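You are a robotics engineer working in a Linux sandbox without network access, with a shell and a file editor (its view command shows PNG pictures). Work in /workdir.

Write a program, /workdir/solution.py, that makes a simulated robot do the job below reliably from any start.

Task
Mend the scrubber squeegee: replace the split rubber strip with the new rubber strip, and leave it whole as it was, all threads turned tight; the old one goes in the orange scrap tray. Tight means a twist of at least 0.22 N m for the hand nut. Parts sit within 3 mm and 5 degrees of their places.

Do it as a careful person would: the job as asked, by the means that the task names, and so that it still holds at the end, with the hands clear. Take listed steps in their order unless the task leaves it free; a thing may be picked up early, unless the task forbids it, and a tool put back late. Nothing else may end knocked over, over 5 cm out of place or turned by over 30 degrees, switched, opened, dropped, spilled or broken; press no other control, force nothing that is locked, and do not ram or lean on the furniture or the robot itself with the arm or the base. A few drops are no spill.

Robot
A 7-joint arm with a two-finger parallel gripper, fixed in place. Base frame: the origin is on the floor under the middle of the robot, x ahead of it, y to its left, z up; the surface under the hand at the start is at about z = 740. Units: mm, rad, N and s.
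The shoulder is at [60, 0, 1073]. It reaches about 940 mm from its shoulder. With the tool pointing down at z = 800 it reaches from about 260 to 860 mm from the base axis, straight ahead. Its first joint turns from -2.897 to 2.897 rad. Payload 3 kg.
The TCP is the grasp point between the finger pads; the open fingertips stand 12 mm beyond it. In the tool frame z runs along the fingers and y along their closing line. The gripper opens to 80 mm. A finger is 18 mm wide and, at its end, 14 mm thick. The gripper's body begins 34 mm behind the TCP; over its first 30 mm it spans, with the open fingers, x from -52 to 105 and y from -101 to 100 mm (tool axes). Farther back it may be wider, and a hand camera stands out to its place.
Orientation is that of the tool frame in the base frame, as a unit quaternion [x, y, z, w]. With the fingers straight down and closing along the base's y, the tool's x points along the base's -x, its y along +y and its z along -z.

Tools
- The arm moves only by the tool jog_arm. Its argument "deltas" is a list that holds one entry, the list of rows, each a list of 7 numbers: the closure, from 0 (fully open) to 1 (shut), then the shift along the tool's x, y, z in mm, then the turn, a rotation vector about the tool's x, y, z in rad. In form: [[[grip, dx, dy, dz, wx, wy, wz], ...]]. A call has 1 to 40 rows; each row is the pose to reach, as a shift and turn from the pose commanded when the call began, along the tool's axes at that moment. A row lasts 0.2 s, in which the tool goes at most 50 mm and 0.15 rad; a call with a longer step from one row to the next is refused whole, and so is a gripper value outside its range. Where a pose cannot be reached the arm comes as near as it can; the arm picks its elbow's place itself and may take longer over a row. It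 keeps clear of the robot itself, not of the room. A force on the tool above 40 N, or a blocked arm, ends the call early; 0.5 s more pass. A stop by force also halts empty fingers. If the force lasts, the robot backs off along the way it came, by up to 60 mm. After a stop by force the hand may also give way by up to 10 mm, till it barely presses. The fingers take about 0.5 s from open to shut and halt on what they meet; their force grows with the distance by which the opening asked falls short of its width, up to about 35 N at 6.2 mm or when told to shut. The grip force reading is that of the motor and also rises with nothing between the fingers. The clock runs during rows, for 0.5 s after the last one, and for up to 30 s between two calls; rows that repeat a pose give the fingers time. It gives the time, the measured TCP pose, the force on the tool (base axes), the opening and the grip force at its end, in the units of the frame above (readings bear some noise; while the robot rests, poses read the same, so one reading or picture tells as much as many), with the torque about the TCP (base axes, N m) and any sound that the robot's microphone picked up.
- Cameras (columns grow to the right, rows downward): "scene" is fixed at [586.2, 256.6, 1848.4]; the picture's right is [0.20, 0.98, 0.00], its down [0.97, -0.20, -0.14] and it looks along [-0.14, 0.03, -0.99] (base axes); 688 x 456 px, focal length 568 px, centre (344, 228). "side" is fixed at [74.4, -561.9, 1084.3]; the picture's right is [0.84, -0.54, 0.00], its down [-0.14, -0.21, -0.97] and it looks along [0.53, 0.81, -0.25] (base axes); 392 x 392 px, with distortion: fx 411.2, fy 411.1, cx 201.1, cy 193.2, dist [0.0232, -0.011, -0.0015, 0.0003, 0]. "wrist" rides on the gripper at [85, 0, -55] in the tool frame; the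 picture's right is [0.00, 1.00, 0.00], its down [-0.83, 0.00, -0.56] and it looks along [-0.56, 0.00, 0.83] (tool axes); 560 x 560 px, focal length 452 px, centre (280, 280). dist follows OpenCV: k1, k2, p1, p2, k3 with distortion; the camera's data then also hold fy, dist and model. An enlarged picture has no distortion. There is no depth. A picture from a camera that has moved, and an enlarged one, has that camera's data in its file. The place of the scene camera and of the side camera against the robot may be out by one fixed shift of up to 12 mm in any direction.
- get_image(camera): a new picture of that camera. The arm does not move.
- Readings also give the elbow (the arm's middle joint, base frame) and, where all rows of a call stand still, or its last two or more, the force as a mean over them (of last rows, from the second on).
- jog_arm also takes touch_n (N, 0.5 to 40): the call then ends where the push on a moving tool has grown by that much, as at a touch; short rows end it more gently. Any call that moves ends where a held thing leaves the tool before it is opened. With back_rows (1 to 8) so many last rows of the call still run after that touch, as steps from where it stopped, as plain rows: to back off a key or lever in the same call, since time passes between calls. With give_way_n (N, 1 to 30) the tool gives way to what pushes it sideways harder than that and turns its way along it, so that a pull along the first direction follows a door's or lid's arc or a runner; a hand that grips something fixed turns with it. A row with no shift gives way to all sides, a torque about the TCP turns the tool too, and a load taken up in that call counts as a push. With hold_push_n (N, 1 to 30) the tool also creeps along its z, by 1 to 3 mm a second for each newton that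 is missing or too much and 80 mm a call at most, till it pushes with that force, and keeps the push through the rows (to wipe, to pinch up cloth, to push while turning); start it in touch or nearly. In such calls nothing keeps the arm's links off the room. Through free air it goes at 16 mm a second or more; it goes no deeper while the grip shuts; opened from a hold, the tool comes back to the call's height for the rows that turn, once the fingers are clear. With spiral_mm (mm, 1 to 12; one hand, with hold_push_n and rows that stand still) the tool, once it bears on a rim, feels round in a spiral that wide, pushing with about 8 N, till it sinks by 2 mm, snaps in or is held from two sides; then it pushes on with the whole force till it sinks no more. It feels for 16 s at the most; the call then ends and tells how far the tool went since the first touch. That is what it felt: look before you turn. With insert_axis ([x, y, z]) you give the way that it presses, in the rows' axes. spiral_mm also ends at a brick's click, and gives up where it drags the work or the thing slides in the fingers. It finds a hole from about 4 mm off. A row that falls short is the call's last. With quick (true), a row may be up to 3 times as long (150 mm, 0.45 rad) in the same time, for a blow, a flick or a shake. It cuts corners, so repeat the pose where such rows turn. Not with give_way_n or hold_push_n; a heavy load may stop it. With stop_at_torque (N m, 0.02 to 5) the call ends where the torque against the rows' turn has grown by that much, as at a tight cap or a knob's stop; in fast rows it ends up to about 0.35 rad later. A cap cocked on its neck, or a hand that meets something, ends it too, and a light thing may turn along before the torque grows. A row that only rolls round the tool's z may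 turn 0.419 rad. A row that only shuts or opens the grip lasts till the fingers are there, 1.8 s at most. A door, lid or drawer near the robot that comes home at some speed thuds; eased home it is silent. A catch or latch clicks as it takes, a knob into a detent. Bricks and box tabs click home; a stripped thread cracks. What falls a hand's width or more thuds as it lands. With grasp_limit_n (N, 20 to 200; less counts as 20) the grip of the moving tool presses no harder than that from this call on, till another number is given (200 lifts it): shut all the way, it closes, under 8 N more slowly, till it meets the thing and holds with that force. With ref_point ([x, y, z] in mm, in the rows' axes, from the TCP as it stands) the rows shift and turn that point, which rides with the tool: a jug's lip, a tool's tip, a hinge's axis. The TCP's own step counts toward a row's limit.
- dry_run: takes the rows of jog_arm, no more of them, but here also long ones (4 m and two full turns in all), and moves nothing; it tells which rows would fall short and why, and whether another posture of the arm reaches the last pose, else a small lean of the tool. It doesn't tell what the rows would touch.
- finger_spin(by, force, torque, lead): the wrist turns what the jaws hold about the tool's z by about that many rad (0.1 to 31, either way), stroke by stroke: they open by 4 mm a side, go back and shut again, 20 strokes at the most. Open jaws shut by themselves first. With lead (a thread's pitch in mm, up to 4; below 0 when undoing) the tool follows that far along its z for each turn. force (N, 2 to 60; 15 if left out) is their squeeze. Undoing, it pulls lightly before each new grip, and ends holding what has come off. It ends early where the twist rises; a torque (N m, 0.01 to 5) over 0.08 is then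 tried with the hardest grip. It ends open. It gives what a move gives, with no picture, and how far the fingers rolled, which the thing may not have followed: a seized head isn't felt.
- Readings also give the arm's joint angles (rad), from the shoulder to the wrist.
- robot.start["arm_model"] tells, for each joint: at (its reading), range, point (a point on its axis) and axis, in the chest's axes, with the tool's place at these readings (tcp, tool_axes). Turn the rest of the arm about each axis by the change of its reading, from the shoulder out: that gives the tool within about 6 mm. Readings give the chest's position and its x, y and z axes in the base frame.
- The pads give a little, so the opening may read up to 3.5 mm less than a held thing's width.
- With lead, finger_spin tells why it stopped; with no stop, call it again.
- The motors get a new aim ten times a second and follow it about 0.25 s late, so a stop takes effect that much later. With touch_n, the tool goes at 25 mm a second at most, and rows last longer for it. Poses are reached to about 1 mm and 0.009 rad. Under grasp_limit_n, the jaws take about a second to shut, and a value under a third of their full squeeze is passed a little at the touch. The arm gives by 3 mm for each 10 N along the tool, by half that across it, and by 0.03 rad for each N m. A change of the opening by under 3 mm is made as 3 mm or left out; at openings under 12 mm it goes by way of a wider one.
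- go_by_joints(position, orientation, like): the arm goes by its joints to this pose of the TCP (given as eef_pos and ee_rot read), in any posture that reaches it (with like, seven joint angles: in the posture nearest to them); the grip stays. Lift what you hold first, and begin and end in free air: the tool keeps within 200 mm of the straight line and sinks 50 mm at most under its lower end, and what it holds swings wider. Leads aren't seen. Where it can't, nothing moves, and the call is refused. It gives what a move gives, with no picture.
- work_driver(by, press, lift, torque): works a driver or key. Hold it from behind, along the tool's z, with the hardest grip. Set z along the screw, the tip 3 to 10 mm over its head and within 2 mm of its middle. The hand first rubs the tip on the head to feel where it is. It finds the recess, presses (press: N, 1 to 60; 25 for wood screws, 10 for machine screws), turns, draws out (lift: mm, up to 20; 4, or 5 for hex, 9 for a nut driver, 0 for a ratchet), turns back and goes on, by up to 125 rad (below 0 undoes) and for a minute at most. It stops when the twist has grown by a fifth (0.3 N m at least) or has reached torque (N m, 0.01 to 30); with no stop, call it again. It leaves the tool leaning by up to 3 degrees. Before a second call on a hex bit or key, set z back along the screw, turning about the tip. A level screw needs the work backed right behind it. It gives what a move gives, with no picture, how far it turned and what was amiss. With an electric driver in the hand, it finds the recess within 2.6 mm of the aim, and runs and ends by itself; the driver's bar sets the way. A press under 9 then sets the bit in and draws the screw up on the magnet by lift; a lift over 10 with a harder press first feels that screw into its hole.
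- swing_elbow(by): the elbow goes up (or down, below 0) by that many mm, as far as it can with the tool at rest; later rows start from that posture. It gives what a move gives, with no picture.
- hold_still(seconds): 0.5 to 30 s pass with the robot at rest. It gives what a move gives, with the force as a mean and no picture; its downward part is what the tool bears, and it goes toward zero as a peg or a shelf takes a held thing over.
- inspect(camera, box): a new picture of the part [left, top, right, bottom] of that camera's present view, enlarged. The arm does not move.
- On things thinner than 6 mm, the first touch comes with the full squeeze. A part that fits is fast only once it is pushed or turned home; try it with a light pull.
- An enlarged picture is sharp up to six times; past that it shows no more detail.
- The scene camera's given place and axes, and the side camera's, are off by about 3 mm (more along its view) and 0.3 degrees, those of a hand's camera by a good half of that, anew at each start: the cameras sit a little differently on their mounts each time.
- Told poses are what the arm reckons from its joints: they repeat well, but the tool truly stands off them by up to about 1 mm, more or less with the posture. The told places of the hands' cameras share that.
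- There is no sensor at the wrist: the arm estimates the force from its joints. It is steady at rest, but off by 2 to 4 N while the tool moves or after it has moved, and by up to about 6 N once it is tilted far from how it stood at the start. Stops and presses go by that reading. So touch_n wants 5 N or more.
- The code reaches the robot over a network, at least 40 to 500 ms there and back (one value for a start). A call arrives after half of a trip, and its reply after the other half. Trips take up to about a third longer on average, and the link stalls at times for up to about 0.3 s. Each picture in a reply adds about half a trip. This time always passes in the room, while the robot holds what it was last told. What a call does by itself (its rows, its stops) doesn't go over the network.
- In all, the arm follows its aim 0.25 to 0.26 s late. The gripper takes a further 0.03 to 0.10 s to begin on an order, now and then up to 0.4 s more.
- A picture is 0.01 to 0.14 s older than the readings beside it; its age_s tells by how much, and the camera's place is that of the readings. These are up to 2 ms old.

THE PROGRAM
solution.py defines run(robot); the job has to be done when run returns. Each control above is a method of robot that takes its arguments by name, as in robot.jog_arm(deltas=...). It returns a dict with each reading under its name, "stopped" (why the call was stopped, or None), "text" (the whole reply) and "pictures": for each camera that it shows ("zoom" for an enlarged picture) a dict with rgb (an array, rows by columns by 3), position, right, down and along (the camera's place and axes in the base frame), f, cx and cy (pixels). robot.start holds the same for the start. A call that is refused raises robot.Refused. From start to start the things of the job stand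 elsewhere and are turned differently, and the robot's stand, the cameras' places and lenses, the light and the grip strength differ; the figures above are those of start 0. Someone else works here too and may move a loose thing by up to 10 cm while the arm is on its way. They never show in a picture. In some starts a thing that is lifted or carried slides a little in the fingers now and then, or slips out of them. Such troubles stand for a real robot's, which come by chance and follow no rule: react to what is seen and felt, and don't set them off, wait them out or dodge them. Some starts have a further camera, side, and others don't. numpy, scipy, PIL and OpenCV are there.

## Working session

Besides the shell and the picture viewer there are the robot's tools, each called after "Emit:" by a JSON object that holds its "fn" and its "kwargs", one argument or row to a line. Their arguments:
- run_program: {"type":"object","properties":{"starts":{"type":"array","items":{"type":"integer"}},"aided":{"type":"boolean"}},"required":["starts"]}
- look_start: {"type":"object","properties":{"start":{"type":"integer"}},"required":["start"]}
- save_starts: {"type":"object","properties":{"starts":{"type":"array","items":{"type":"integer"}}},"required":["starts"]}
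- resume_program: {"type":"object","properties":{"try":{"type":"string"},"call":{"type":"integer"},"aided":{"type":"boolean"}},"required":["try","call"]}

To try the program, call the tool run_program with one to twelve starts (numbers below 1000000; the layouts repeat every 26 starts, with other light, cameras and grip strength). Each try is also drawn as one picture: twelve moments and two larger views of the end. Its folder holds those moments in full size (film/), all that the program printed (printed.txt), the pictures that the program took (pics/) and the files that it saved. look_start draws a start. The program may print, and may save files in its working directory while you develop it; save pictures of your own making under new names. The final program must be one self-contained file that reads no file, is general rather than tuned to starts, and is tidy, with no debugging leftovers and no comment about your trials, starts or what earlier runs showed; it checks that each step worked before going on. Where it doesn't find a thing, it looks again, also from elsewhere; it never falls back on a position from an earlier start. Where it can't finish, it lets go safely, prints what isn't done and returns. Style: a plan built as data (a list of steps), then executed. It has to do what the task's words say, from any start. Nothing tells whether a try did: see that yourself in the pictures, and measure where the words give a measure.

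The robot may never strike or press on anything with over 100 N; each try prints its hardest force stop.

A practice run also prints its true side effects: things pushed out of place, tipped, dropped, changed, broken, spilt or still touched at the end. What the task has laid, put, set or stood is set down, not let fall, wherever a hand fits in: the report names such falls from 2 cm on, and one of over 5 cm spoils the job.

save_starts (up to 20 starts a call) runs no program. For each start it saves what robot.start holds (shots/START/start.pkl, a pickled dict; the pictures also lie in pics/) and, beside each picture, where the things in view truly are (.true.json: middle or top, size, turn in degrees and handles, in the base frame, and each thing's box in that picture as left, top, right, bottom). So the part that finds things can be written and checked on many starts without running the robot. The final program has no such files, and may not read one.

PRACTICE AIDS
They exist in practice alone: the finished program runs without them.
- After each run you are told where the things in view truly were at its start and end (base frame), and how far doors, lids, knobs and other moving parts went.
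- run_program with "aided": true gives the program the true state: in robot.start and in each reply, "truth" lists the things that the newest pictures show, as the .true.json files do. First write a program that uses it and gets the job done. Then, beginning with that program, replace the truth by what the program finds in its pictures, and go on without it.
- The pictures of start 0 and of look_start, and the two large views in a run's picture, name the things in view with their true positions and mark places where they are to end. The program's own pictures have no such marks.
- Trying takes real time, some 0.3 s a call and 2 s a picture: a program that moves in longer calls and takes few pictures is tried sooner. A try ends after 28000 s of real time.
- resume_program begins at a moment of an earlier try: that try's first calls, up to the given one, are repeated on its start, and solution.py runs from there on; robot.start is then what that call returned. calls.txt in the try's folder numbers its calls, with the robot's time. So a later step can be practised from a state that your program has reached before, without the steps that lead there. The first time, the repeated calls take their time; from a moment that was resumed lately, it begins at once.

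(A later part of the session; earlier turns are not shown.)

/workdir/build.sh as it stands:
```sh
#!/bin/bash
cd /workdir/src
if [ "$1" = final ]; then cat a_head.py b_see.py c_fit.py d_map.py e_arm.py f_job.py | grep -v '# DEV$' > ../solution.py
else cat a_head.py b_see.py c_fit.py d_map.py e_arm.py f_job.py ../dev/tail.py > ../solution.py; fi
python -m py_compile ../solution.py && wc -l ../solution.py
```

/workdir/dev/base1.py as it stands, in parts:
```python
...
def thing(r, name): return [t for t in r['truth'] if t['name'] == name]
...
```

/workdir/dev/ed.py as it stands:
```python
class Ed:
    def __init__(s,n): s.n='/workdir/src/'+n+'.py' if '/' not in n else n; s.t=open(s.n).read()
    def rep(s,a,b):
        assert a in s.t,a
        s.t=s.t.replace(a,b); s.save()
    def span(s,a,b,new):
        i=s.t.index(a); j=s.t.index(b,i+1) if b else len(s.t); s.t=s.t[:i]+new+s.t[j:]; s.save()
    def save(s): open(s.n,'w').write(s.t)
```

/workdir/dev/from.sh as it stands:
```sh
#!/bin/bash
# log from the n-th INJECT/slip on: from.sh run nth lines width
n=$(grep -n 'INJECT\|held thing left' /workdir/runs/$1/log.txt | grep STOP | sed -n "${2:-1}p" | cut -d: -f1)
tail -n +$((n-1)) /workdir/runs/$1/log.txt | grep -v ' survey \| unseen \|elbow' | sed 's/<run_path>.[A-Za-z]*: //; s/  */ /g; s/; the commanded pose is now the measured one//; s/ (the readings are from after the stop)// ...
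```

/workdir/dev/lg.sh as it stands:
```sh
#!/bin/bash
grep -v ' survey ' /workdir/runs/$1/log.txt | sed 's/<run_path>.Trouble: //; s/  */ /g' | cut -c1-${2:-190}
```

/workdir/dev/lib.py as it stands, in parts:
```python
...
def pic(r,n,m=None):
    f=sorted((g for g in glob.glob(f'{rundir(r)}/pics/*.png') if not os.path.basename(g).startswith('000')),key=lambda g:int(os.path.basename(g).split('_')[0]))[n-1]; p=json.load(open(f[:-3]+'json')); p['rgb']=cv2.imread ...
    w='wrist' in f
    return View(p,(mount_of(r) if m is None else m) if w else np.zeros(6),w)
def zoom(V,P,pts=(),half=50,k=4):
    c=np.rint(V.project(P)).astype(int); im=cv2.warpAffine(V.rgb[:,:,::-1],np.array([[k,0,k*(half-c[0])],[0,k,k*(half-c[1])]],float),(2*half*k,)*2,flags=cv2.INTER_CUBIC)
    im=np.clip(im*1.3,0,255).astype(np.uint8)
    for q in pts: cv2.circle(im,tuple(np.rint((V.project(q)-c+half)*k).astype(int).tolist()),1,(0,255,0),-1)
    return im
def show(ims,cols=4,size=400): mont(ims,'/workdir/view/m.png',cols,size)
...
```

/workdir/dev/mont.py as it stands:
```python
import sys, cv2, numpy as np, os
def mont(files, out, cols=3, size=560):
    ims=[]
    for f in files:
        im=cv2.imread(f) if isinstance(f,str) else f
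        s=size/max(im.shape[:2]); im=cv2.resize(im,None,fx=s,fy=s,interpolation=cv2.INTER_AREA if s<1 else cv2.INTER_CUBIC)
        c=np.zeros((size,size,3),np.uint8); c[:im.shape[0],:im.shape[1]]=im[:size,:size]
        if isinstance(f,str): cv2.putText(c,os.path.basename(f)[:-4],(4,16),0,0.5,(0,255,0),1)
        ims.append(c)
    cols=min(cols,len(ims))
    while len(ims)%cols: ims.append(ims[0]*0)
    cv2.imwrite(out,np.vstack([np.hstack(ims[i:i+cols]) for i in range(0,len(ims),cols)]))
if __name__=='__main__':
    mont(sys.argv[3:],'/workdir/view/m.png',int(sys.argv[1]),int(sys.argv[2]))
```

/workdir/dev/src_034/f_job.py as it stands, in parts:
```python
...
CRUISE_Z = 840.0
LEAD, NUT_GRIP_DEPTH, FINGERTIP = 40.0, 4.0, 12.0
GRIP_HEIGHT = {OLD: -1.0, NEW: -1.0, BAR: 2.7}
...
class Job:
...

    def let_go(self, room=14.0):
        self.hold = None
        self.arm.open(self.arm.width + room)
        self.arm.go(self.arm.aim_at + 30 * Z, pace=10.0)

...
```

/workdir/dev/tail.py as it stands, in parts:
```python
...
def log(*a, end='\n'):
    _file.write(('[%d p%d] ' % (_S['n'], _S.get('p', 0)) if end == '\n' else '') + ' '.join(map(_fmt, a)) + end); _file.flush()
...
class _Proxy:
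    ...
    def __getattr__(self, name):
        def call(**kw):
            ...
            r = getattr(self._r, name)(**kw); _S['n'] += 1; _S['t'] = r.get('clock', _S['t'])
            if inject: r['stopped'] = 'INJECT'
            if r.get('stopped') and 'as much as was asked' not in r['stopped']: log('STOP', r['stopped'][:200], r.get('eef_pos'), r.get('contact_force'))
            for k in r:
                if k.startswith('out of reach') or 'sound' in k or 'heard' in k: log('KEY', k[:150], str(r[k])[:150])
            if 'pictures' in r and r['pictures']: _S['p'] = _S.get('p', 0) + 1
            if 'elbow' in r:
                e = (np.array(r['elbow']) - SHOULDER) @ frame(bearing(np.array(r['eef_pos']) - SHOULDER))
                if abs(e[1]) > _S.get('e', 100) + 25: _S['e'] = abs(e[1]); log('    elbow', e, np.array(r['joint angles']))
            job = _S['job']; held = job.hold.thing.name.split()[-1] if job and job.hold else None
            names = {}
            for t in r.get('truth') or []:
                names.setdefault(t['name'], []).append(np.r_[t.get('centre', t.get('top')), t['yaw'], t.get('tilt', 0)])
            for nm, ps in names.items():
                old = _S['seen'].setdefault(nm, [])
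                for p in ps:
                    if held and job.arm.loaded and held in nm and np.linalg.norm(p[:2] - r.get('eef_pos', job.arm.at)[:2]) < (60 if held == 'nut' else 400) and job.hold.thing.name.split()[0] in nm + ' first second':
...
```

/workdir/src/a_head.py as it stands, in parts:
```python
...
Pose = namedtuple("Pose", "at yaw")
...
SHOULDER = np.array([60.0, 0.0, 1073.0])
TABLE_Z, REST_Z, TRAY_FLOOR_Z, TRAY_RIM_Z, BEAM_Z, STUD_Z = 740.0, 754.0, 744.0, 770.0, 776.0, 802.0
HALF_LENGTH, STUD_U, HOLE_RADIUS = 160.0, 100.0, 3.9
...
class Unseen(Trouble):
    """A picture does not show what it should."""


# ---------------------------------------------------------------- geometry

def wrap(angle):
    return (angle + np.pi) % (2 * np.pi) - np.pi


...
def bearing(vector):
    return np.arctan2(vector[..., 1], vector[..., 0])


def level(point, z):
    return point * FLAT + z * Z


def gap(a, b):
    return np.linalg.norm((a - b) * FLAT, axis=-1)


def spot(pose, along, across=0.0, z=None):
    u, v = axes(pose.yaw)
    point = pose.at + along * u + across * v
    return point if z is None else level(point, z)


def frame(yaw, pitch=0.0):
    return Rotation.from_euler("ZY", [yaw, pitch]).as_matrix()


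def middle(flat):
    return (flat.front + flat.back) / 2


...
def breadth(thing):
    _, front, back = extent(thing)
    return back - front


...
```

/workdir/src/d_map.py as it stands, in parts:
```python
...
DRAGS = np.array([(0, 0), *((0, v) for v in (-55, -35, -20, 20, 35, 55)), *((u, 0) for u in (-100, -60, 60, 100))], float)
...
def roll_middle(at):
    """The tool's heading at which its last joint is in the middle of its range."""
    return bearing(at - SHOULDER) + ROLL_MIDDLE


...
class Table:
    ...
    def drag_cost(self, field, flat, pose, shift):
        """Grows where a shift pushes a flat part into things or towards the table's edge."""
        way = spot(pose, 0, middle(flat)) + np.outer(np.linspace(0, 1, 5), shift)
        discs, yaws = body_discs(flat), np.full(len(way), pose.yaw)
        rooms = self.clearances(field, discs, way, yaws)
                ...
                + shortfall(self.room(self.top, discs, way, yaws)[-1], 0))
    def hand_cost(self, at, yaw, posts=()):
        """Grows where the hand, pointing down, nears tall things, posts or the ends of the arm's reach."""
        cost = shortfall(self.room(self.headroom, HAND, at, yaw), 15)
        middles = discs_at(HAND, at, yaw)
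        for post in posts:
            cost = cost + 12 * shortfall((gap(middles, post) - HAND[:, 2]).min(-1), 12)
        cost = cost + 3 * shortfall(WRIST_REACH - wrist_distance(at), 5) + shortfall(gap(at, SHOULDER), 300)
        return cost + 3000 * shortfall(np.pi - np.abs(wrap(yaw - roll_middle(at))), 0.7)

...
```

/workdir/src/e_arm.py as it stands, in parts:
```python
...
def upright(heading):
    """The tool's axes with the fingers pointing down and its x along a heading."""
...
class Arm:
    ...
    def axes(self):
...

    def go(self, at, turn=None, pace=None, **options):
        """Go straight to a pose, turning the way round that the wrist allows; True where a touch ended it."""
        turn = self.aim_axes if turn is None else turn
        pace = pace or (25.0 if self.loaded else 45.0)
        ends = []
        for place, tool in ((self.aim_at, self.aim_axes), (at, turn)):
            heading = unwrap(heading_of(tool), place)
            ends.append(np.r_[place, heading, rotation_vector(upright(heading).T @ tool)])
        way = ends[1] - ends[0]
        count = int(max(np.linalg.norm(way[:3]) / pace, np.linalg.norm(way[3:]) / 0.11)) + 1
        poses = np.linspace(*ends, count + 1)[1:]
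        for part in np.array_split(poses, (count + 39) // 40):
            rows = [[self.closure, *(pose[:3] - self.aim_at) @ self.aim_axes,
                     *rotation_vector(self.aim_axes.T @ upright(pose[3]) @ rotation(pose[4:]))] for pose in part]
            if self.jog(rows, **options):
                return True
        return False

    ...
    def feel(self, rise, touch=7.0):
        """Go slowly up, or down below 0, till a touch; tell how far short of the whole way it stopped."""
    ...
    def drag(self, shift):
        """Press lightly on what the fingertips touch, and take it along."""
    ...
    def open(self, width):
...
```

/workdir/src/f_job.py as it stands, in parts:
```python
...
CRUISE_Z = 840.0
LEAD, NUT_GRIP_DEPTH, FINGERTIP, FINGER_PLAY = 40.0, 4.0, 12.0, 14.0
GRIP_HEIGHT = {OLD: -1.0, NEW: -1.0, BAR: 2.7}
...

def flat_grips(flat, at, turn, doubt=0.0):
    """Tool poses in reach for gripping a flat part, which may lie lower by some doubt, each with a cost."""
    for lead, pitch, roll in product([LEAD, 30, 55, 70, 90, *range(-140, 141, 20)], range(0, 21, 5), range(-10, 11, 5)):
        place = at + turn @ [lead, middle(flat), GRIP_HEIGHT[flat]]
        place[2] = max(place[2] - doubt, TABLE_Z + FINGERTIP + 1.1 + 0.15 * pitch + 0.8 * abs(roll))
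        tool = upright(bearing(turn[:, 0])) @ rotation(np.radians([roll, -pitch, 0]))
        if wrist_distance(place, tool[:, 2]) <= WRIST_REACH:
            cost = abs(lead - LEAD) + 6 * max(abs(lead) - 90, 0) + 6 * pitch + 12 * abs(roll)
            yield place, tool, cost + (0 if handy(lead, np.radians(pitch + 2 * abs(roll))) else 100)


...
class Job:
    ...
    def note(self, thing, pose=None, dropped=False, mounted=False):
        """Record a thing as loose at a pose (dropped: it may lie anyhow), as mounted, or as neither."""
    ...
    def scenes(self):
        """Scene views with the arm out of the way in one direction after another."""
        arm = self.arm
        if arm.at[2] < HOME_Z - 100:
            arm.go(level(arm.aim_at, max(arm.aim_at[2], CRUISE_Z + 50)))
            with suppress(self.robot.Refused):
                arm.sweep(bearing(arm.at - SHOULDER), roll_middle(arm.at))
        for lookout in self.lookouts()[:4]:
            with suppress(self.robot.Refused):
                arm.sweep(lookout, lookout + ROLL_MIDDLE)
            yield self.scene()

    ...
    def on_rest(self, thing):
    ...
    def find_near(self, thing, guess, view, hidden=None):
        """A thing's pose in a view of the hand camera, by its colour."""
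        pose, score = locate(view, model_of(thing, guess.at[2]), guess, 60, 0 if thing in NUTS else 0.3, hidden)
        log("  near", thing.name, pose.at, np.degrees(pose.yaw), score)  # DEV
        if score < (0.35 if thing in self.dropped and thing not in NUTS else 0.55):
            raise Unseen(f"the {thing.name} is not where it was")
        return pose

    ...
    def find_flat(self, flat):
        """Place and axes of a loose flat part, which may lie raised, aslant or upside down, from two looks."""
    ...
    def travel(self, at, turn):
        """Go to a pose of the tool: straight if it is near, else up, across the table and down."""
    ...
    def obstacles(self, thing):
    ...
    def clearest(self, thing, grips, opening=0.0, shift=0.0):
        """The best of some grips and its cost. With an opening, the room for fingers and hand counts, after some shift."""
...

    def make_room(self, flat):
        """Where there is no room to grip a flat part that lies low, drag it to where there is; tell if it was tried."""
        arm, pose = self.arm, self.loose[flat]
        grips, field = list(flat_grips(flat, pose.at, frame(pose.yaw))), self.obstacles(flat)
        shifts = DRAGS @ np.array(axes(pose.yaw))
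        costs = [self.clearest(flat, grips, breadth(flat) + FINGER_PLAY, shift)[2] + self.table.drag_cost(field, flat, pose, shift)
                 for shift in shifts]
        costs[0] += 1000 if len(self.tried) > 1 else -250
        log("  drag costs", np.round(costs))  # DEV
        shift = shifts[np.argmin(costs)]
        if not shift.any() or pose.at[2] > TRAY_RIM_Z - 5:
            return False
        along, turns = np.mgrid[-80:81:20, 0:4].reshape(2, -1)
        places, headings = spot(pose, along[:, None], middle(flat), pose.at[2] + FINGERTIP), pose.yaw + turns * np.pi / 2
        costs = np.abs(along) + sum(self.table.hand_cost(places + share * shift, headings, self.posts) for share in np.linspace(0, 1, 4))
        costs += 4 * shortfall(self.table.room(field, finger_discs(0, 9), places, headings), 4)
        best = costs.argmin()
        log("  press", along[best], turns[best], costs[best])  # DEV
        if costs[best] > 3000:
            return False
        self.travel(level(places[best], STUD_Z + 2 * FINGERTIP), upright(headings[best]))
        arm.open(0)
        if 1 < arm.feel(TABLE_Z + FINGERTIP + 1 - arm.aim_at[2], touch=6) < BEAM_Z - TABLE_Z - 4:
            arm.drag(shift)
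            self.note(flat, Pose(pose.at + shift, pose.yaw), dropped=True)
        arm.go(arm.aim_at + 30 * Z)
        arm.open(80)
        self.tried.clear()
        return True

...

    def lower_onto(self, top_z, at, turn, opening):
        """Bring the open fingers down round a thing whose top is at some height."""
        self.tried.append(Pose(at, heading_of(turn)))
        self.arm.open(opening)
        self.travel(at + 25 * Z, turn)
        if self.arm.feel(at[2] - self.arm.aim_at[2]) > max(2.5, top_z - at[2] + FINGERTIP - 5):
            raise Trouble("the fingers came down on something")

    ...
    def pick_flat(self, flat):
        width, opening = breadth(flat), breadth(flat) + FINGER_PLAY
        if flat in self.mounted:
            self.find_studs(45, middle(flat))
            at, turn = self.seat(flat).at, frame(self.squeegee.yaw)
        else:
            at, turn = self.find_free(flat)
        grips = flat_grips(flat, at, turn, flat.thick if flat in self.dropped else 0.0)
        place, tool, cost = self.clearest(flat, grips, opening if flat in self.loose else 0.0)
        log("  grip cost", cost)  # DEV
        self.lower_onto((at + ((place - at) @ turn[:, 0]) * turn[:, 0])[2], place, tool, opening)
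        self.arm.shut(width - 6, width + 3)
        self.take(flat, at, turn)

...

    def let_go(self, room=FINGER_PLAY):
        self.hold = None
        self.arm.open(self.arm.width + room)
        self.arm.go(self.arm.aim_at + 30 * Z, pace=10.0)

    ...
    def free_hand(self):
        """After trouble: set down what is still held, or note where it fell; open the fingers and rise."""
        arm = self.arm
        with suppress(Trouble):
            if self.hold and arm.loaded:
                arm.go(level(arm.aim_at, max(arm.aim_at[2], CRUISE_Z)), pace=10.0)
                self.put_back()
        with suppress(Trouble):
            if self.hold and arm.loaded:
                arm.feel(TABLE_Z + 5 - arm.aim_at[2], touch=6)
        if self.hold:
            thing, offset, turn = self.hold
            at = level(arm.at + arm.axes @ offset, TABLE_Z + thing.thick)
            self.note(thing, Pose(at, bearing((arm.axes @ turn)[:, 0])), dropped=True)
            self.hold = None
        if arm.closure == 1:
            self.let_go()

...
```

View /workdir/view/m.png

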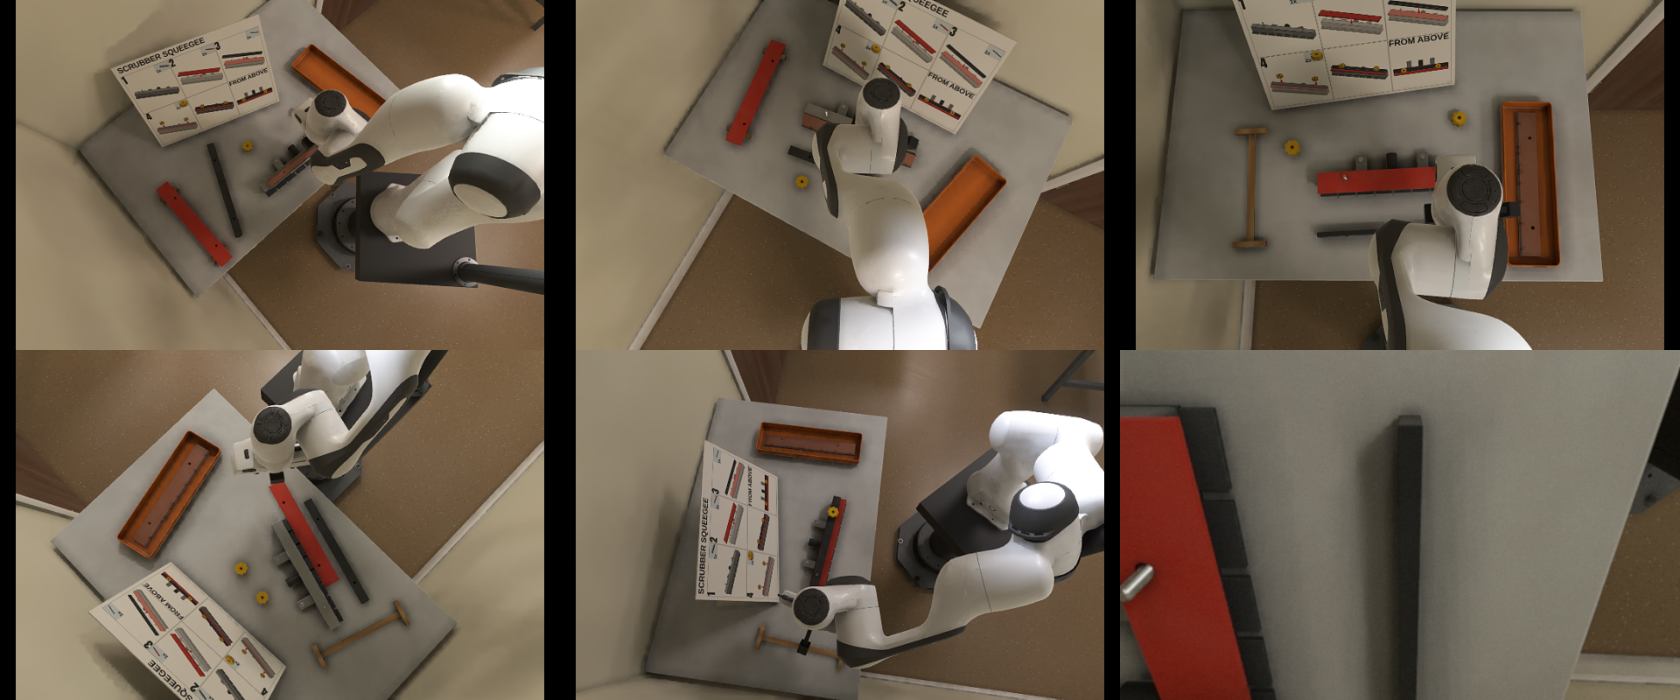

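```bash
cd /workdir; dev/from.sh 036_start105 1 22 140 | cut -c1-135; dev/lg.sh 036_start105 150 | grep -B3 -A2 'passed its limit' | tail -6 | cut -c1-60,150-; dev/lg.sh 036_start105 400 | grep 'TROUBLE stopped' | sed 's/.*</</' | tail -1
```

```text
[73 p18] park [ 444.26 -491.53 755. ] -202.12 [156. 132. 15.] 163.87
[74 p18] STOP stopped in row 7: the held thing left the tool [ 413.6 -425.6 839.9] [-0.7 2. 0.6]
[74 p18] T in hand hand nut [-16.12 38.25 85.95 157. ]
[74 p18] TROUBLE the part slipped out of the fingers < take_off_nut park set_down travel go jog
[75 p18] T hand nut [ 414. -384. 754. 113. 157.]
[85 p21] dropped nut [ 416.3 -384.04 756. ] [ -3.39 -19.34 -51.08]
[88 p21] STOP stopped in row 2: the force on the tool passed its limit at 40 N [ 416.4 -384.3 803.5] [-1.4 3.2 1.3]
[88 p21] TROUBLE stopped in row 2: the force on the tool passed its limit at 40 N < take_off_nut retrieve lower_onto travel go jog
[97 p24] dropped nut [ 416.27 -384.08 755.96] [-3.96 -3.97 6.02]
[100 p24] STOP stopped in row 2: the force on the tool passed its limit at 54 N [ 417.6 -385.8 803. ] [-1.5 2.4 5.5]
[100 p24] TROUBLE stopped in row 2: the force on the tool passed its limit at 54 N < take_off_nut retrieve lower_onto travel go jog
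[109 p27] dropped nut [ 416.35 -384.39 755.33] [ -3.71 -19.3 -51.3 ]
[112 p27] STOP stopped in row 2: the force on the tool passed its limit at 40 N [ 416.4 -384.3 803.4] [-0.5 1.1 4.2]
[112 p27] TROUBLE stopped in row 2: the force on the tool passed its limit at 40 N < take_off_nut retrieve lower_onto travel go jog
[121 p30] dropped nut [ 416. -384.09 755.56] [ -3.49 -19.45 -51.73]
[126 p30] T hand nut [ 415. -385. 755. 107. 160.]
[127 p30] T in hand hand nut [ -0.71 0.9 16. 162. ]
[128 p31] held first hand nut [-0.94 3.55 9.72] [0.15 0.05 0.14]
[128 p31] park [ 446.71 -491.6 755. ] -201.44 [156. 132. 15.] 134.90
[132 p31] T in hand hand nut [ -0.94 1.56 17.01 165. ]
[133 p32] held first hand nut [-0.94 3.33 10.48] [0.15 0.05 0.14]
[135 p32] set down short 1.67
[250 p52] drag costs [ -250. 8144. 4258. 965. 55. 501. 903. 
[250 p52] grip cost 0.00
[252 p52] STOP stopped in row 2: the force on the tool passe 
[252 p52] TROUBLE stopped in row 2: the force on the tool pat
[259 p54] near split strip [ 375.21 -341.7 773.81] -167.74 0
[259 p54] rough [ 375.08 -341.08 769.35] [-168.02 -9.56] [86
< carry_out scrap_old_strip pick_flat lower_onto travel go jog match [ 1.09 14.89]
```

```bash
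cd /workdir/src; PYTHONPATH=../dev python - <<'E'
from ed import Ed
a=Ed('a_head')
a.rep('''    """A picture does not show what it should."""
''','''    """A picture does not show what it should."""


class Missing(Unseen):
    """A thing is not there at all."""
''')
d=Ed('d_map')
d.rep("np.abs(wrap(yaw - roll_middle(at))), 0.7)","np.abs(wrap(yaw - roll_middle(at))), 1.0)")
e=Ed('e_arm')
e.rep('''        for part in np.array_split(poses, (count + 39) // 40):
''','''        for part in np.array_split(poses, (count + 39) // 40):
            self.raise_elbow()
''')
e.rep('''    def go(self, at,''','''    def raise_elbow(self):
        """Bring the elbow back over the line from the shoulder to the tool, if it has swung aside."""
        aside = (np.array(self.reading["elbow"]) - SHOULDER) @ axes(bearing(self.at - SHOULDER))[1]
        if abs(aside) > 90:
            self.reading = self.robot.swing_elbow(by=200)
            log("    elbow raised", aside, np.array(self.reading["joint angles"]), self.at - self.aim_at, self.reading["text"][:150].replace("\\n", " "))  # DEV

    def go(self, at,''')
f=Ed('f_job')
f.rep('''            raise Unseen(f"the {thing.name} is not where it was")''','''            raise Missing(f"the {thing.name} is not where it was")''')
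f.rep('''            arm.go(level(arm.aim_at, max(arm.aim_at[2], CRUISE_Z + 50)))
            with suppress(self.robot.Refused):''','''            with suppress(Trouble):
                arm.go(level(arm.aim_at, max(arm.aim_at[2], CRUISE_Z + 50)))
            with suppress(self.robot.Refused):''')
f.span('    def make_room(','    def lower_onto(','''    def drag(self, flat, shift):
        """Press the shut fingertips on a loose flat part and take it along by a shift, if the hand has room for it."""
        arm, pose = self.arm, self.loose[flat]
        along, turns = np.mgrid[-80:81:10, 0:4].reshape(2, -1)
        places, headings = spot(pose, along[:, None], middle(flat), BEAM_Z), pose.yaw + turns * np.pi / 2
        costs = np.abs(along) + sum(self.table.hand_cost(places + share * shift, headings, self.posts) for share in np.linspace(0, 1, 4))
        place, heading = places[costs.argmin()], headings[costs.argmin()]
        log("  press", shift @ frame(pose.yaw), along[costs.argmin()], turns[costs.argmin()], costs.min())  # DEV
        if costs.min() > 4000:
            return
        self.travel(level(place, CRUISE_Z + 5), upright(heading))
        arm.open(0)
        arm.feel(TABLE_Z + FINGERTIP + 1 - arm.aim_at[2], touch=6)
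        touched, (u, v, _) = arm.at[2] - FINGERTIP, (place - self.squeegee.at) @ frame(self.squeegee.yaw)
        on_squeegee = abs(u) < HALF_LENGTH and -20 < v < 60 and touched < flat.seat + flat.thick + 3
        log("  touched", touched, u, v)  # DEV
        if touched > TABLE_Z + 2.5 and not on_squeegee:
            arm.drag(shift)
            self.note(flat, Pose(level(pose.at + shift, TABLE_Z + flat.thick), pose.yaw), dropped=True)
        arm.go(level(arm.aim_at, CRUISE_Z))
        arm.open(80)
        self.tried = []

    def way_out(self, flat):
        """The shift that gives the fingers room beside a loose flat part; none if they have it."""
        pose, field = self.loose[flat], self.obstacles(flat)
        grips, shifts = list(flat_grips(flat, pose.at, frame(pose.yaw))), DRAGS @ np.array(axes(pose.yaw))
        costs = [self.clearest(flat, grips, opening_for(flat), shift)[2] + self.table.drag_cost(field, flat, pose, shift) for shift in shifts]
        costs[0] += 1000 if len(self.tried) > 1 else -250
        log("  drag costs", np.round(costs))  # DEV
        return shifts[np.argmin(costs)]

    def way_down(self, flat):
        """The shift across a flat part that brings it down where it stands on edge or leans: away from the squeegee."""
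        pose, field = self.loose[flat], self.obstacles(flat)
        return min((side * axes(pose.yaw)[1] for side in (-45, 45)),
                   key=lambda shift: 0.1 * self.table.drag_cost(field, flat, pose, shift) - 10 * gap(pose.at + shift, spot(self.squeegee, 0, 10)))

    def find_free(self, flat):
        """Place and axes of a loose flat part, once it lies on its face with room for the fingers beside it."""
        for count in range(5):
            try:
                at, turn = self.find_flat(flat)
            except Unseen as unseen:
                log("  awry", unseen)  # DEV
                if isinstance(unseen, Missing) or flat not in self.dropped:
                    raise
                if count % 2:
                    self.drag(flat, self.way_down(flat))
                continue
            if flat in self.mounted or self.on_rest(flat) or at[2] > TRAY_RIM_Z - 5 or not (shift := self.way_out(flat)).any():
                return at, turn
            self.drag(flat, shift)
        return self.find_flat(flat)

''')
f.rep('''def flat_grips(''','''def opening_for(flat):
    return breadth(flat) + 9.0


def flat_grips(''')
f.rep("width, opening = breadth(flat), breadth(flat) + FINGER_PLAY","width, opening = breadth(flat), opening_for(flat)")
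f.rep('LEAD, NUT_GRIP_DEPTH, FINGERTIP, FINGER_PLAY = 40.0, 4.0, 12.0, 14.0','LEAD, NUT_GRIP_DEPTH, FINGERTIP = 40.0, 4.0, 12.0')
f.rep('room=FINGER_PLAY','room=14.0')
t=Ed('/workdir/dev/tail.py'); t.rep("_S.get('e', 100) + 25","_S.get('e', 30) + 25")
E
cd ..; ./build.sh; python - <<'E'
exec(open('/workdir/dev/lib.py').read())
r=(36,105); ims=[]
for n,P in ((21,(416,-384,756)),(31,None),(32,None)):
    V=pic(r,n); ims.append(zoom(V,np.array(P,float) if P else V.tool_at+V.tool_axes@[0,0,10],half=100 if P is None else 70,k=2 if P is None else 3)[:400,:400])
V=pic(r,17); ims.append(zoom(V,V.tool_at,half=100,k=2))
show(ims,4,400)
E
```

```text
1595 ../solution.py
```

View /workdir/view/m.png

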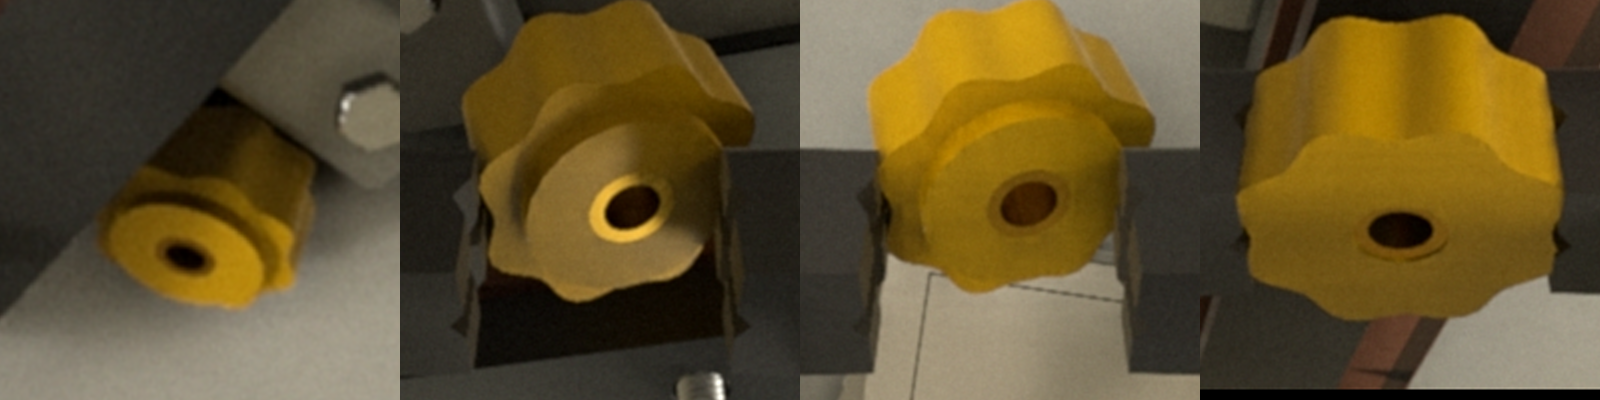

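```bash
cd /workdir; for f in runs/*/log.txt; do awk -v f=$(basename $(dirname $f)) '/STOP.*(held thing left|INJECT)/{k=($0~/INJECT/)?"inj":"REAL"; n=0; w=1; s=$0; sub(/.*tool|.*INJECT/,"",s); pos=s; next} w{n++; if($0~/T in hand/){t=$0; sub(/.*T in hand/,"",t)} if($0~/TROUBLE/){c=$0; sub(/.*< /,"",c); sub(/ match.*/,"",c); if(k=="REAL"||t~/nut/) print f,k,t,substr(c,1,50); w=0; t=""}}' $f; done | sed 's/  */ /g; s/carry_out //' | cut -c1-130
```

```text
016_start0 REAL hand nut [-0.8 0.17 86.1 0. ] free_hand go jog
016_start3 REAL take_off_bar park set_down travel go jog
016_start3 REAL scrap_old_strip travel go jog
017_start3 REAL split rubber strip [-58.8 -17.39 77. 6. ] scrap_old_strip travel go jog
020_start3 REAL new rubber strip [-33.41 -3.23 83.15 0. ] lay_on find_studs travel go jog
020_start6 REAL new rubber strip [-36.46 3.43 84.6 0. ] lay_on find_studs travel go jog
022_start10 inj hand nut [ 1.19 0.59 91.7 0. ] screw_on_nut set_on_stud look_from trave
022_start11 inj hand nut [ 1.59 6. 91.79 0. ] take_off_nut park set_down travel go jog
022_start12 inj hand nut [-2.09 -5.52 92.24 0. ] take_off_nut park set_down travel go jog
022_start13 inj hand nut [-7.76 -2.58 92.05 0. ] take_off_nut park set_down travel go jog
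022_start14 inj hand nut [ 4.3 -4.53 92.04 0. ] take_off_nut park set_down travel go jog
022_start2 inj hand nut [-8.99 -0.06 43.8 45. ] take_off_nut park set_down travel go jog
023_start10 inj hand nut [-3.02 0.98 92.4 0. ] screw_on_nut set_on_stud look_from trave
023_start10 inj hand nut [-1.67 -0.39 92.2 0. ] screw_on_nut set_on_stud look_from trave
023_start10 REAL screw_on_nut spin_and_see spin screw jog
023_start11 inj hand nut [ 1.67 4.37 91.81 0. ] take_off_nut park set_down travel go jog
023_start12 inj hand nut [-0.89 -5.43 91.87 0. ] take_off_nut park set_down travel go jog
023_start13 inj hand nut [-4.24 -0.92 92.01 0. ] take_off_nut park set_down travel go jog
023_start13 REAL take_off_nut park set_down travel go jog
023_start13 REAL new rubber strip [-31.94 -1.11 83.73 0. ] lay_on find_studs travel go jog
023_start13 REAL hand nut [ 0.3 0.62 27.1 0. ] screw_on_nut take feel go jog
023_start13 REAL screw_on_nut set_on_stud look_from trave
023_start13 inj hand nut [-2.48 1.97 91.9 0. ] screw_on_nut set_on_stud look_from trave
023_start14 inj hand nut [ 3.3 -4.55 91.99 0. ] take_off_nut park set_down travel go jog
023_start2 inj hand nut [-3.96 2.63 43.78 38. ] take_off_nut park set_down travel go jog
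023_start2 inj hand nut [ 0.4 -5.66 91.9 0. ] take_off_nut park set_down travel go jog
024_start11 inj hand nut [ 0.35 1.63 91.6 0. ] take_off_nut park set_down travel go jog
024_start11 inj hand nut [-0.21 1.14 91.6 0. ] screw_on_nut set_on_stud look_from trave
024_start16 inj hand nut [-2.67 -2.76 92.2 0. ] take_off_nut park set_down travel go jog
024_start16 REAL new rubber strip [39.4 0.51 30.58 3. ] lay_on pick_flat take feel go jog
024_start17 inj hand nut [-3.2 3.82 91.71 0. ] screw_on_nut set_on_stud look_from trave
024_start17 inj hand nut [-1.74 2.21 91.99 0. ] screw_on_nut set_on_stud look_from trave
024_start19 REAL new rubber strip [-68.51 -0.15 18.26 0. ] lay_on pick_flat take feel go jog
026_start19 REAL hand nut [-9.72 2.31 90.83 0. ] take_off_nut park set_down travel go jog
027_start26 REAL take_off_bar pick_flat take feel go jog
027_start28 REAL take_off_nut park set_down feel go jog
027_start29 REAL lay_on pick_flat take feel go jog
027_start30 REAL lay_on find_studs travel go jog
027_start36 REAL scrap_old_strip pick_flat take feel go j
027_start36 REAL screw_on_nut take feel go jog
027_start37 REAL screw_on_nut set_on_stud look_from trave
035_start105 REAL new rubber strip [-40.05 -0.22 34.5 1. ] lay_on pick_flat take feel go jog
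035_start117 REAL new rubber strip [-90.41 2.97 17.76 2. ] lay_on pick_flat take feel go jog
035_start31 REAL split rubber strip [-38.73 0.06 32.65 0. ] scrap_old_strip pick_flat take feel go j
035_start31 REAL hand nut [ 0.08 -18.78 27.51 0. ] screw_on_nut take feel go jog
036_start105 REAL hand nut [-16.12 38.25 85.95 157. ] take_off_nut park set_down travel go jog
036_start105 REAL split rubber strip [-61.59 27.25 64.33 17. ] scrap_old_strip carry_to_tray travel go 
036_start117 REAL new rubber strip [-0.34 0.65 24.8 0. ] lay_on pick_flat take feel go jog
036_start30 REAL clamp bar [-38.23 -0.2 33.15 0. ] take_off_bar pick_flat take feel go jog
```

Emit:
{"fn": "run_program", "kwargs": {
  "starts": [34,100,105,30,32],
  "aided": true
}}

```text
start 34: the program ran to its end; ended at 681 s after 379 calls; force stops 3, the hardest at 40 N; side effects: split strip is still touched; picture: runs/037_start34/film.png
truly, at the start (base frame, mm): scrubber squeegee middle [366.0, -167.0, 771.0], turned -138.0 degrees; new rubber strip middle [685.0, 70.0, 756.0], turned 136.0 degrees; clamp bar middle [356.0, -157.0, 786.0], turned -138.0 degrees; hand nut middle [430.0, -90.0, 799.0], turned -138.0 degrees; hand nut middle [282.0, -225.0, 799.0], turned -138.0 degrees; split rubber strip middle [351.0, -152.0, 778.0], turned -138.0 degrees; orange scrap tray top [234.0, -413.0, 744.0], turned -128.0 degrees
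truly, at the end (base frame, mm): scrubber squeegee middle [368.0, -166.0, 771.0], turned -137.0 degrees; new rubber strip middle [685.0, 70.0, 756.0], turned 136.0 degrees; clamp bar middle [508.0, -65.0, 745.0], turned -101.0 degrees; hand nut middle [547.0, -193.0, 748.0], turned 63.0 degrees; hand nut middle [370.0, -326.0, 748.0], turned 131.0 degrees; split rubber strip middle [258.0, -266.0, 779.0], turned -157.0 degrees; orange scrap tray top [249.0, -395.0, 744.0], turned -122.0 degrees; scrap tray middle [249.0, -395.0, 755.0], turned -122.0 degrees; squeegee leaflet middle [672.0, -350.0, 873.0], turned -154.0 degrees
take off the first hand nut: stopped in row 1: the force on the tool passed its limit at 40 N (the readings are from after the stop); the commanded pose is now the measured one
take off the clamp bar: the part slipped out of the fingers
put the split strip in the scrap tray: the part slipped out of the fingers
put the split strip in the scrap tray: the fingers shut to 30.2 mm, which is not the part's width
put the split strip in the scrap tray: the fingers shut to 30.2 mm, which is not the part's width
put the split strip in the scrap tray: the fingers shut to 30.2 mm, which is not the part's width
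put the split strip in the scrap tray: the fingers shut to 30.4 mm, which is not the part's width
put the split strip in the scrap tray: the fingers shut to 30.0 mm, which is not the part's width
put the split strip in the scrap tray: the fingers shut to 30.2 mm, which is not the part's width
put the split strip in the scrap tray: the fingers shut to 21.8 mm, which is not the part's width
put the split strip in the scrap tray: the fingers came down on something
put the split strip in the scrap tray: the fingers shut to 28.1 mm, which is not the part's width
Not done: put the split strip in the scrap tray; lay the new strip on the studs; lay the clamp bar on the studs; screw the first hand nut on tight; screw the second hand nut on tight; stand clear

start 100: the program ran to its end; ended at 965 s after 561 calls; force stops 0; side effects: none; picture: runs/037_start100/film.png
truly, at the start (base frame, mm): scrubber squeegee middle [751.0, -217.0, 771.0], turned -128.0 degrees; new rubber strip middle [929.0, 37.0, 756.0], turned 142.0 degrees; clamp bar middle [740.0, -208.0, 786.0], turned -128.0 degrees; hand nut middle [801.0, -129.0, 799.0], turned -128.0 degrees; hand nut middle [679.0, -288.0, 799.0], turned -128.0 degrees; split rubber strip middle [734.0, -204.0, 778.0], turned -128.0 degrees; orange scrap tray top [445.0, -352.0, 744.0], turned -149.0 degrees
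truly, at the end (base frame, mm): scrubber squeegee middle [749.0, -218.0, 771.0], turned -128.0 degrees; new rubber strip middle [928.0, 37.0, 756.0], turned 142.0 degrees; clamp bar middle [648.0, -132.0, 745.0], turned -128.0 degrees; hand nut middle [657.0, -23.0, 748.0], turned 74.0 degrees; hand nut middle [522.0, -177.0, 748.0], turned 113.0 degrees; split rubber strip middle [442.0, -353.0, 746.0], turned 119.0 degrees; orange scrap tray top [445.0, -352.0, 744.0], turned -149.0 degrees; strip rest middle [930.0, 35.0, 747.0], turned 146.0 degrees
put the split strip in the scrap tray: the part slipped out of the fingers
put the split strip in the scrap tray: the part slipped out of the fingers
lay the new strip on the studs: the new strip did not come to rest where it should
lay the new strip on the studs: the new strip did not come to rest where it should
lay the new strip on the studs: the new strip did not come to rest where it should
lay the new strip on the studs: the new strip did not come to rest where it should
lay the new strip on the studs: the new strip did not come to rest where it should
lay the new strip on the studs: the new strip did not come to rest where it should
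lay the new strip on the studs: the new strip did not come to rest where it should
lay the new strip on the studs: the new strip did not come to rest where it should
lay the new strip on the studs: the new strip did not come to rest where it should
lay the new strip on the studs: the new strip did not come to rest where it should
Not done: lay the new strip on the studs; lay the clamp bar on the studs; screw the first hand nut on tight; screw the second hand nut on tight; stand clear

start 105: the program ran to its end; ended at 1133 s after 714 calls; force stops 0; side effects: none; picture: runs/037_start105/film.png
truly, at the start (base frame, mm): scrubber squeegee middle [461.0, -295.0, 771.0], turned -132.0 degrees; new rubber strip middle [658.0, -56.0, 756.0], turned 138.0 degrees; clamp bar middle [451.0, -286.0, 786.0], turned -132.0 degrees; hand nut middle [518.0, -212.0, 799.0], turned -132.0 degrees; hand nut middle [384.0, -360.0, 799.0], turned -132.0 degrees; split rubber strip middle [445.0, -281.0, 778.0], turned -132.0 degrees; orange scrap tray top [237.0, -491.0, 744.0], turned -136.0 degrees; scrap tray middle [237.0, -491.0, 755.0], turned -136.0 degrees
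truly, at the end (base frame, mm): scrubber squeegee middle [459.0, -298.0, 771.0], turned -132.0 degrees; new rubber strip middle [443.0, -284.0, 778.0], turned -132.0 degrees; clamp bar middle [449.0, -288.0, 786.0], turned -133.0 degrees; hand nut middle [517.0, -215.0, 799.0], turned 93.0 degrees; hand nut middle [382.0, -362.0, 799.0], turned -145.0 degrees; split rubber strip middle [239.0, -492.0, 746.0], turned 135.0 degrees; orange scrap tray top [237.0, -491.0, 744.0], turned -136.0 degrees; scrap tray middle [237.0, -491.0, 755.0], turned -136.0 degrees
lay the new strip on the studs: the part slipped out of the fingers
lay the clamp bar on the studs: the part slipped out of the fingers
lay the clamp bar on the studs: the part slipped out of the fingers
lay the clamp bar on the studs: the part slipped out of the fingers
lay the clamp bar on the studs: the part slipped out of the fingers
The squeegee is mended.

start 30: the program ran to its end; ended at 796 s after 433 calls; force stops 0; side effects: none; picture: runs/037_start30/film.png
truly, at the start (base frame, mm): scrubber squeegee middle [465.0, 328.0, 771.0], turned -106.0 degrees; new rubber strip middle [462.0, 553.0, 756.0], turned 162.0 degrees; clamp bar middle [452.0, 332.0, 786.0], turned -106.0 degrees; hand nut middle [479.0, 428.0, 799.0], turned -106.0 degrees; hand nut middle [425.0, 236.0, 799.0], turned -106.0 degrees; split rubber strip middle [445.0, 334.0, 778.0], turned -106.0 degrees; orange scrap tray top [556.0, -94.0, 744.0], turned -75.0 degrees; strip rest middle [462.0, 553.0, 747.0], turned 162.0 degrees
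truly, at the end (base frame, mm): scrubber squeegee middle [466.0, 331.0, 771.0], turned -106.0 degrees; new rubber strip middle [445.0, 337.0, 778.0], turned -106.0 degrees; clamp bar middle [424.0, 428.0, 755.0], turned -105.0 degrees; hand nut middle [578.0, 298.0, 748.0], turned -108.0 degrees; hand nut middle [564.0, 201.0, 748.0], turned 98.0 degrees; split rubber strip middle [556.0, -95.0, 746.0], turned -166.0 degrees; orange scrap tray top [556.0, -94.0, 744.0], turned -75.0 degrees; strip rest middle [463.0, 556.0, 747.0], turned 161.0 degrees; squeegee leaflet middle [771.0, 266.0, 873.0], turned -86.0 degrees
lay the new strip on the studs: the part slipped out of the fingers
lay the clamp bar on the studs: the part slipped out of the fingers
lay the clamp bar on the studs: the fingers came down on something
lay the clamp bar on the studs: the fingers came down on something
lay the clamp bar on the studs: the fingers came down on something
lay the clamp bar on the studs: the fingers came down on something
lay the clamp bar on the studs: the fingers shut to 0.0 mm, which is not the part's width
lay the clamp bar on the studs: the fingers came down on something
lay the clamp bar on the studs: the fingers shut to 0.0 mm, which is not the part's width
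lay the clamp bar on the studs: the fingers came down on something
lay the clamp bar on the studs: the fingers came down on something
Not done: lay the clamp bar on the studs; screw the first hand nut on tight; screw the second hand nut on tight; stand clear

start 32: the program ran to its end; ended at 975 s after 626 calls; force stops 0; side effects: none; picture: runs/037_start32/film.png
truly, at the start (base frame, mm): scrubber squeegee middle [246.0, 571.0, 771.0], turned -50.0 degrees; new rubber strip middle [35.0, 799.0, 756.0], turned -140.0 degrees; clamp bar middle [235.0, 562.0, 786.0], turned -50.0 degrees; hand nut middle [171.0, 638.0, 799.0], turned -50.0 degrees; hand nut middle [300.0, 485.0, 799.0], turned -50.0 degrees; split rubber strip middle [230.0, 557.0, 778.0], turned -50.0 degrees; orange scrap tray top [561.0, 382.0, 744.0], turned -45.0 degrees; scrap tray middle [561.0, 382.0, 755.0], turned -45.0 degrees
truly, at the end (base frame, mm): scrubber squeegee middle [242.0, 564.0, 771.0], turned -50.0 degrees; new rubber strip middle [226.0, 550.0, 778.0], turned -50.0 degrees; clamp bar middle [232.0, 555.0, 786.0], turned -50.0 degrees; hand nut middle [167.0, 632.0, 799.0], turned -63.0 degrees; hand nut middle [295.0, 478.0, 799.0], turned 65.0 degrees; split rubber strip middle [560.0, 383.0, 746.0], turned -134.0 degrees; orange scrap tray top [561.0, 382.0, 744.0], turned -45.0 degrees
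take off the clamp bar: the part slipped out of the fingers
lay the clamp bar on the studs: the part slipped out of the fingers
lay the clamp bar on the studs: the part slipped out of the fingers
lay the clamp bar on the studs: the part slipped out of the fingers
screw the first hand nut on tight: the nut is not where it should be
The squeegee is mended.
```

```bash
cd /workdir; dev/from.sh 037_start34 2 19 120; echo; dev/lg.sh 037_start100 130 | grep -A12 'STEP lay the new'; echo;  dev/from.sh 037_start30 2 20 120; grep -h 'elbow' runs/037_*/log.txt | cut -c1-200 | head
```

```text
[203 p41] held split strip [-39.4 -7.84 -2.22] [ 0.14 0.16 -0.1 ]
[206 p41] STOP INJECT [ 200.4 -303.3 840. ] [1.3 0. 0.4]
[206 p41] T in hand split rubber strip [-52.99 14.78 67.38 23. ]
[206 p41] TROUBLE the part slipped out of the fingers < scrap_old_strip carry_to_tray travel go jog
[207 p41] T split rubber strip [ 254. -289. 773. -168. 23.]
[215 p43] near split strip [ 270.95 -291.38 745. ] 191.56 0.73
[215 p43] rough [ 271.18 -292.53 769.71] [-167.74 7.87] [50 52 52 53]
[217 p44] flat [ 271.38 -293.43 761.83] [-167.74 7.92] [72 76 76 76]
[217 p44] drag costs [ -106. 19197. 6966. 1560. 66. 462. 1273. 1832. 2199. 2651. 4044.]
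[217 p44] grip cost 144.00
[221 p44] T split rubber strip [ 254. -286. 774. -169. 25.]
[221 p44] T orange scrap tray [ 233. -405. 744. -128. 0.]
[221 p44] T scrap tray [ 233. -405. 755. -128. 0.]
[222 p44] TROUBLE the fingers shut to 30.2 mm, which is not the part's width < scrap_old_strip pick_flat shut
[229 p46] near split strip [ 263.94 -290.79 761.83] -168.89 0.85
[229 p46] rough [ 264.18 -291.97 768.14] [-169. 8.17] [70 74 76 76]
[231 p47] flat [ 258.29 -294.14 764.2 ] [-169.02 8.15] [62 67 67 67]
[231 p47] drag costs [ 210. 19526. 7355. 1702. 235. 672. 1879. 2223. 2742. 4557. 8294.]
[231 p47] grip cost 460.00

[250 p49] STEP lay the new strip on the studs
[258 p51] near new strip [923.74 30.39 759. ] -217.54 0.99
[260 p52] flat [923.36 30.32 758.54] [142.39 0.3 ] [53 53 54 54]
[260 p52] grip cost 200.00
[265 p52] T in hand new rubber strip [-78.84 1.28 15.13 0. ]
[266 p53] held new strip [-79.85 -6.81 13.04] [ 0.04 10.2 -0.47]
[268 p54] held new strip [-79.7 -6.7 12.83] [ 0.17 10.13 -0.52]
[270 p54] set down short -8.00
[270 p54] TROUBLE the new strip did not come to rest where it should < carry_out lay_on put_back set_down match [0.58 7.38]
[273 p55] held new strip [-79.76 -6.92 13.21] [ 0.23 10.31 -0.42]
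[275 p55] set down short -8.00
[286 p57] near new strip [924.69 29.5 745. ] 142.77 0.94
[286 p57] rough [923.76 28.28 758.09] [142.19 0.38] [82 82 82 82]

[275 p60] held clamp bar [-39.7 0.28 3.42] [ 0.03 0.05 -0.27]
[279 p61] STOP INJECT [420.2 340.1 830.2] [0.6 0.5 1.5]
[279 p61] T in hand clamp bar [-85.33 20.56 75.45 90. ]
[279 p61] TROUBLE the part slipped out of the fingers < lay_on find_studs travel go jog
[280 p61] T clamp bar [ 424. 428. 755. -105. 90.]
[288 p63] near clamp bar [432.54 424.72 750. ] -105.74 0.98
[288 p63] rough [431.72 424.95 779.09] [-104.82 1.76] [73 73 26 72]
[290 p64] flat [433.14 424.57 786.19] [-105.23 -4.34] [52 52 51 52]
[292 p65] near clamp bar [430.57 419.02 786.19] -105.91 0.97
[292 p65] rough [431.38 418.79 796.91] [-105.57 -12.65] [83 83 47 83]
[294 p66] flat [431.68 418.7 785.76] [-105.21 -4.59] [52 52 53 53]
[294 p66] grip cost 600.00
[297 p66] TROUBLE the fingers came down on something < lay_on pick_flat lower_onto
[304 p68] near clamp bar [429.79 419.24 785.76] -105.56 0.97
[304 p68] rough [430.32 419.09 783.99] [-105.16 -9.24] [89 89 63 89]
[306 p69] flat [431.65 418.73 788.82] [-106.08 -13.07] [51 51 14 51]
[308 p70] near clamp bar [429.47 418.35 788.82] -105.39 0.97
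[308 p70] rough [430.54 418.05 785.88] [-105.23 -8.45] [88 88 54 88]
[310 p71] flat [431.32 417.84 787.47] [-106.05 -12.68] [52 52 16 52]
[310 p71] grip cost 620.00
[11 p4]     elbow [279.04 81.09 149. ] [-0.04 0.87 -0.56 1.48 0.53 0.94 0.39]
[10 p4]     elbow [170.24 60.04 272. ] [-0.31 0.35 -0.56 2.32 0.36 0.55 0.4 ]
[94 p22]     elbow [188.3 -85.78 253.1 ] [-1.08 0.46 0.58 2.35 -0.57 0.47 -1.96]
[40 p14]     elbow [155.23 -63.7 279.9 ] [-0.07 0.31 0.56 2.58 -0.51 0.34 -1.6 ]
[97 p22]     elbow [ 234.13 -105.68 201. ] [ 0.19 0.69 0.61 1.98 -0.63 0.67 -1.96]
[132 p25]     elbow raised -113.51 [ 0.7 0.56 0.1 2.01 -0.1 0.57 -2.28] [-0.38 0.12 -0.03] clock: 298.4 eef_pos: [479.3, 431.4, 809.5] ee_rot: [1.0, 0.004, 0.001, 0.002] contact_force: [0.0, 0.3, 0.5]
[10 p4]     elbow [201. 75.08 245.9 ] [ 1.62 0.49 -0.56 2.11 0.42 0.64 0.38]
[38 p14]     elbow [ 205.35 -101.2 233.1 ] [ 0.44 0.56 0.62 2.21 -0.63 0.56 -1.93]
[69 p17]     elbow raised -111.02 [ 0.71 0.47 0.37 2.24 -0.35 0.49 -2.11] [ 0.35 0.22 -0.14] clock: 129.8 eef_pos: [298.7, 483.6, 810.1] ee_rot: [0.987, 0.16, -0.003, 0.0] contact_force: [-1.2, 0.5, 0
[129 p25]     elbow raised -115.95 [ 1.18 0.68 0.23 1.82 -0.24 0.67 -1.81] [ 0.06 0.02 -0.23] clock: 258.5 eef_pos: [169.3, 636.1, 809.5] ee_rot: [0.994, 0.111, 0.001, 0.0] contact_force: [-1.6, 0.5, 
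```

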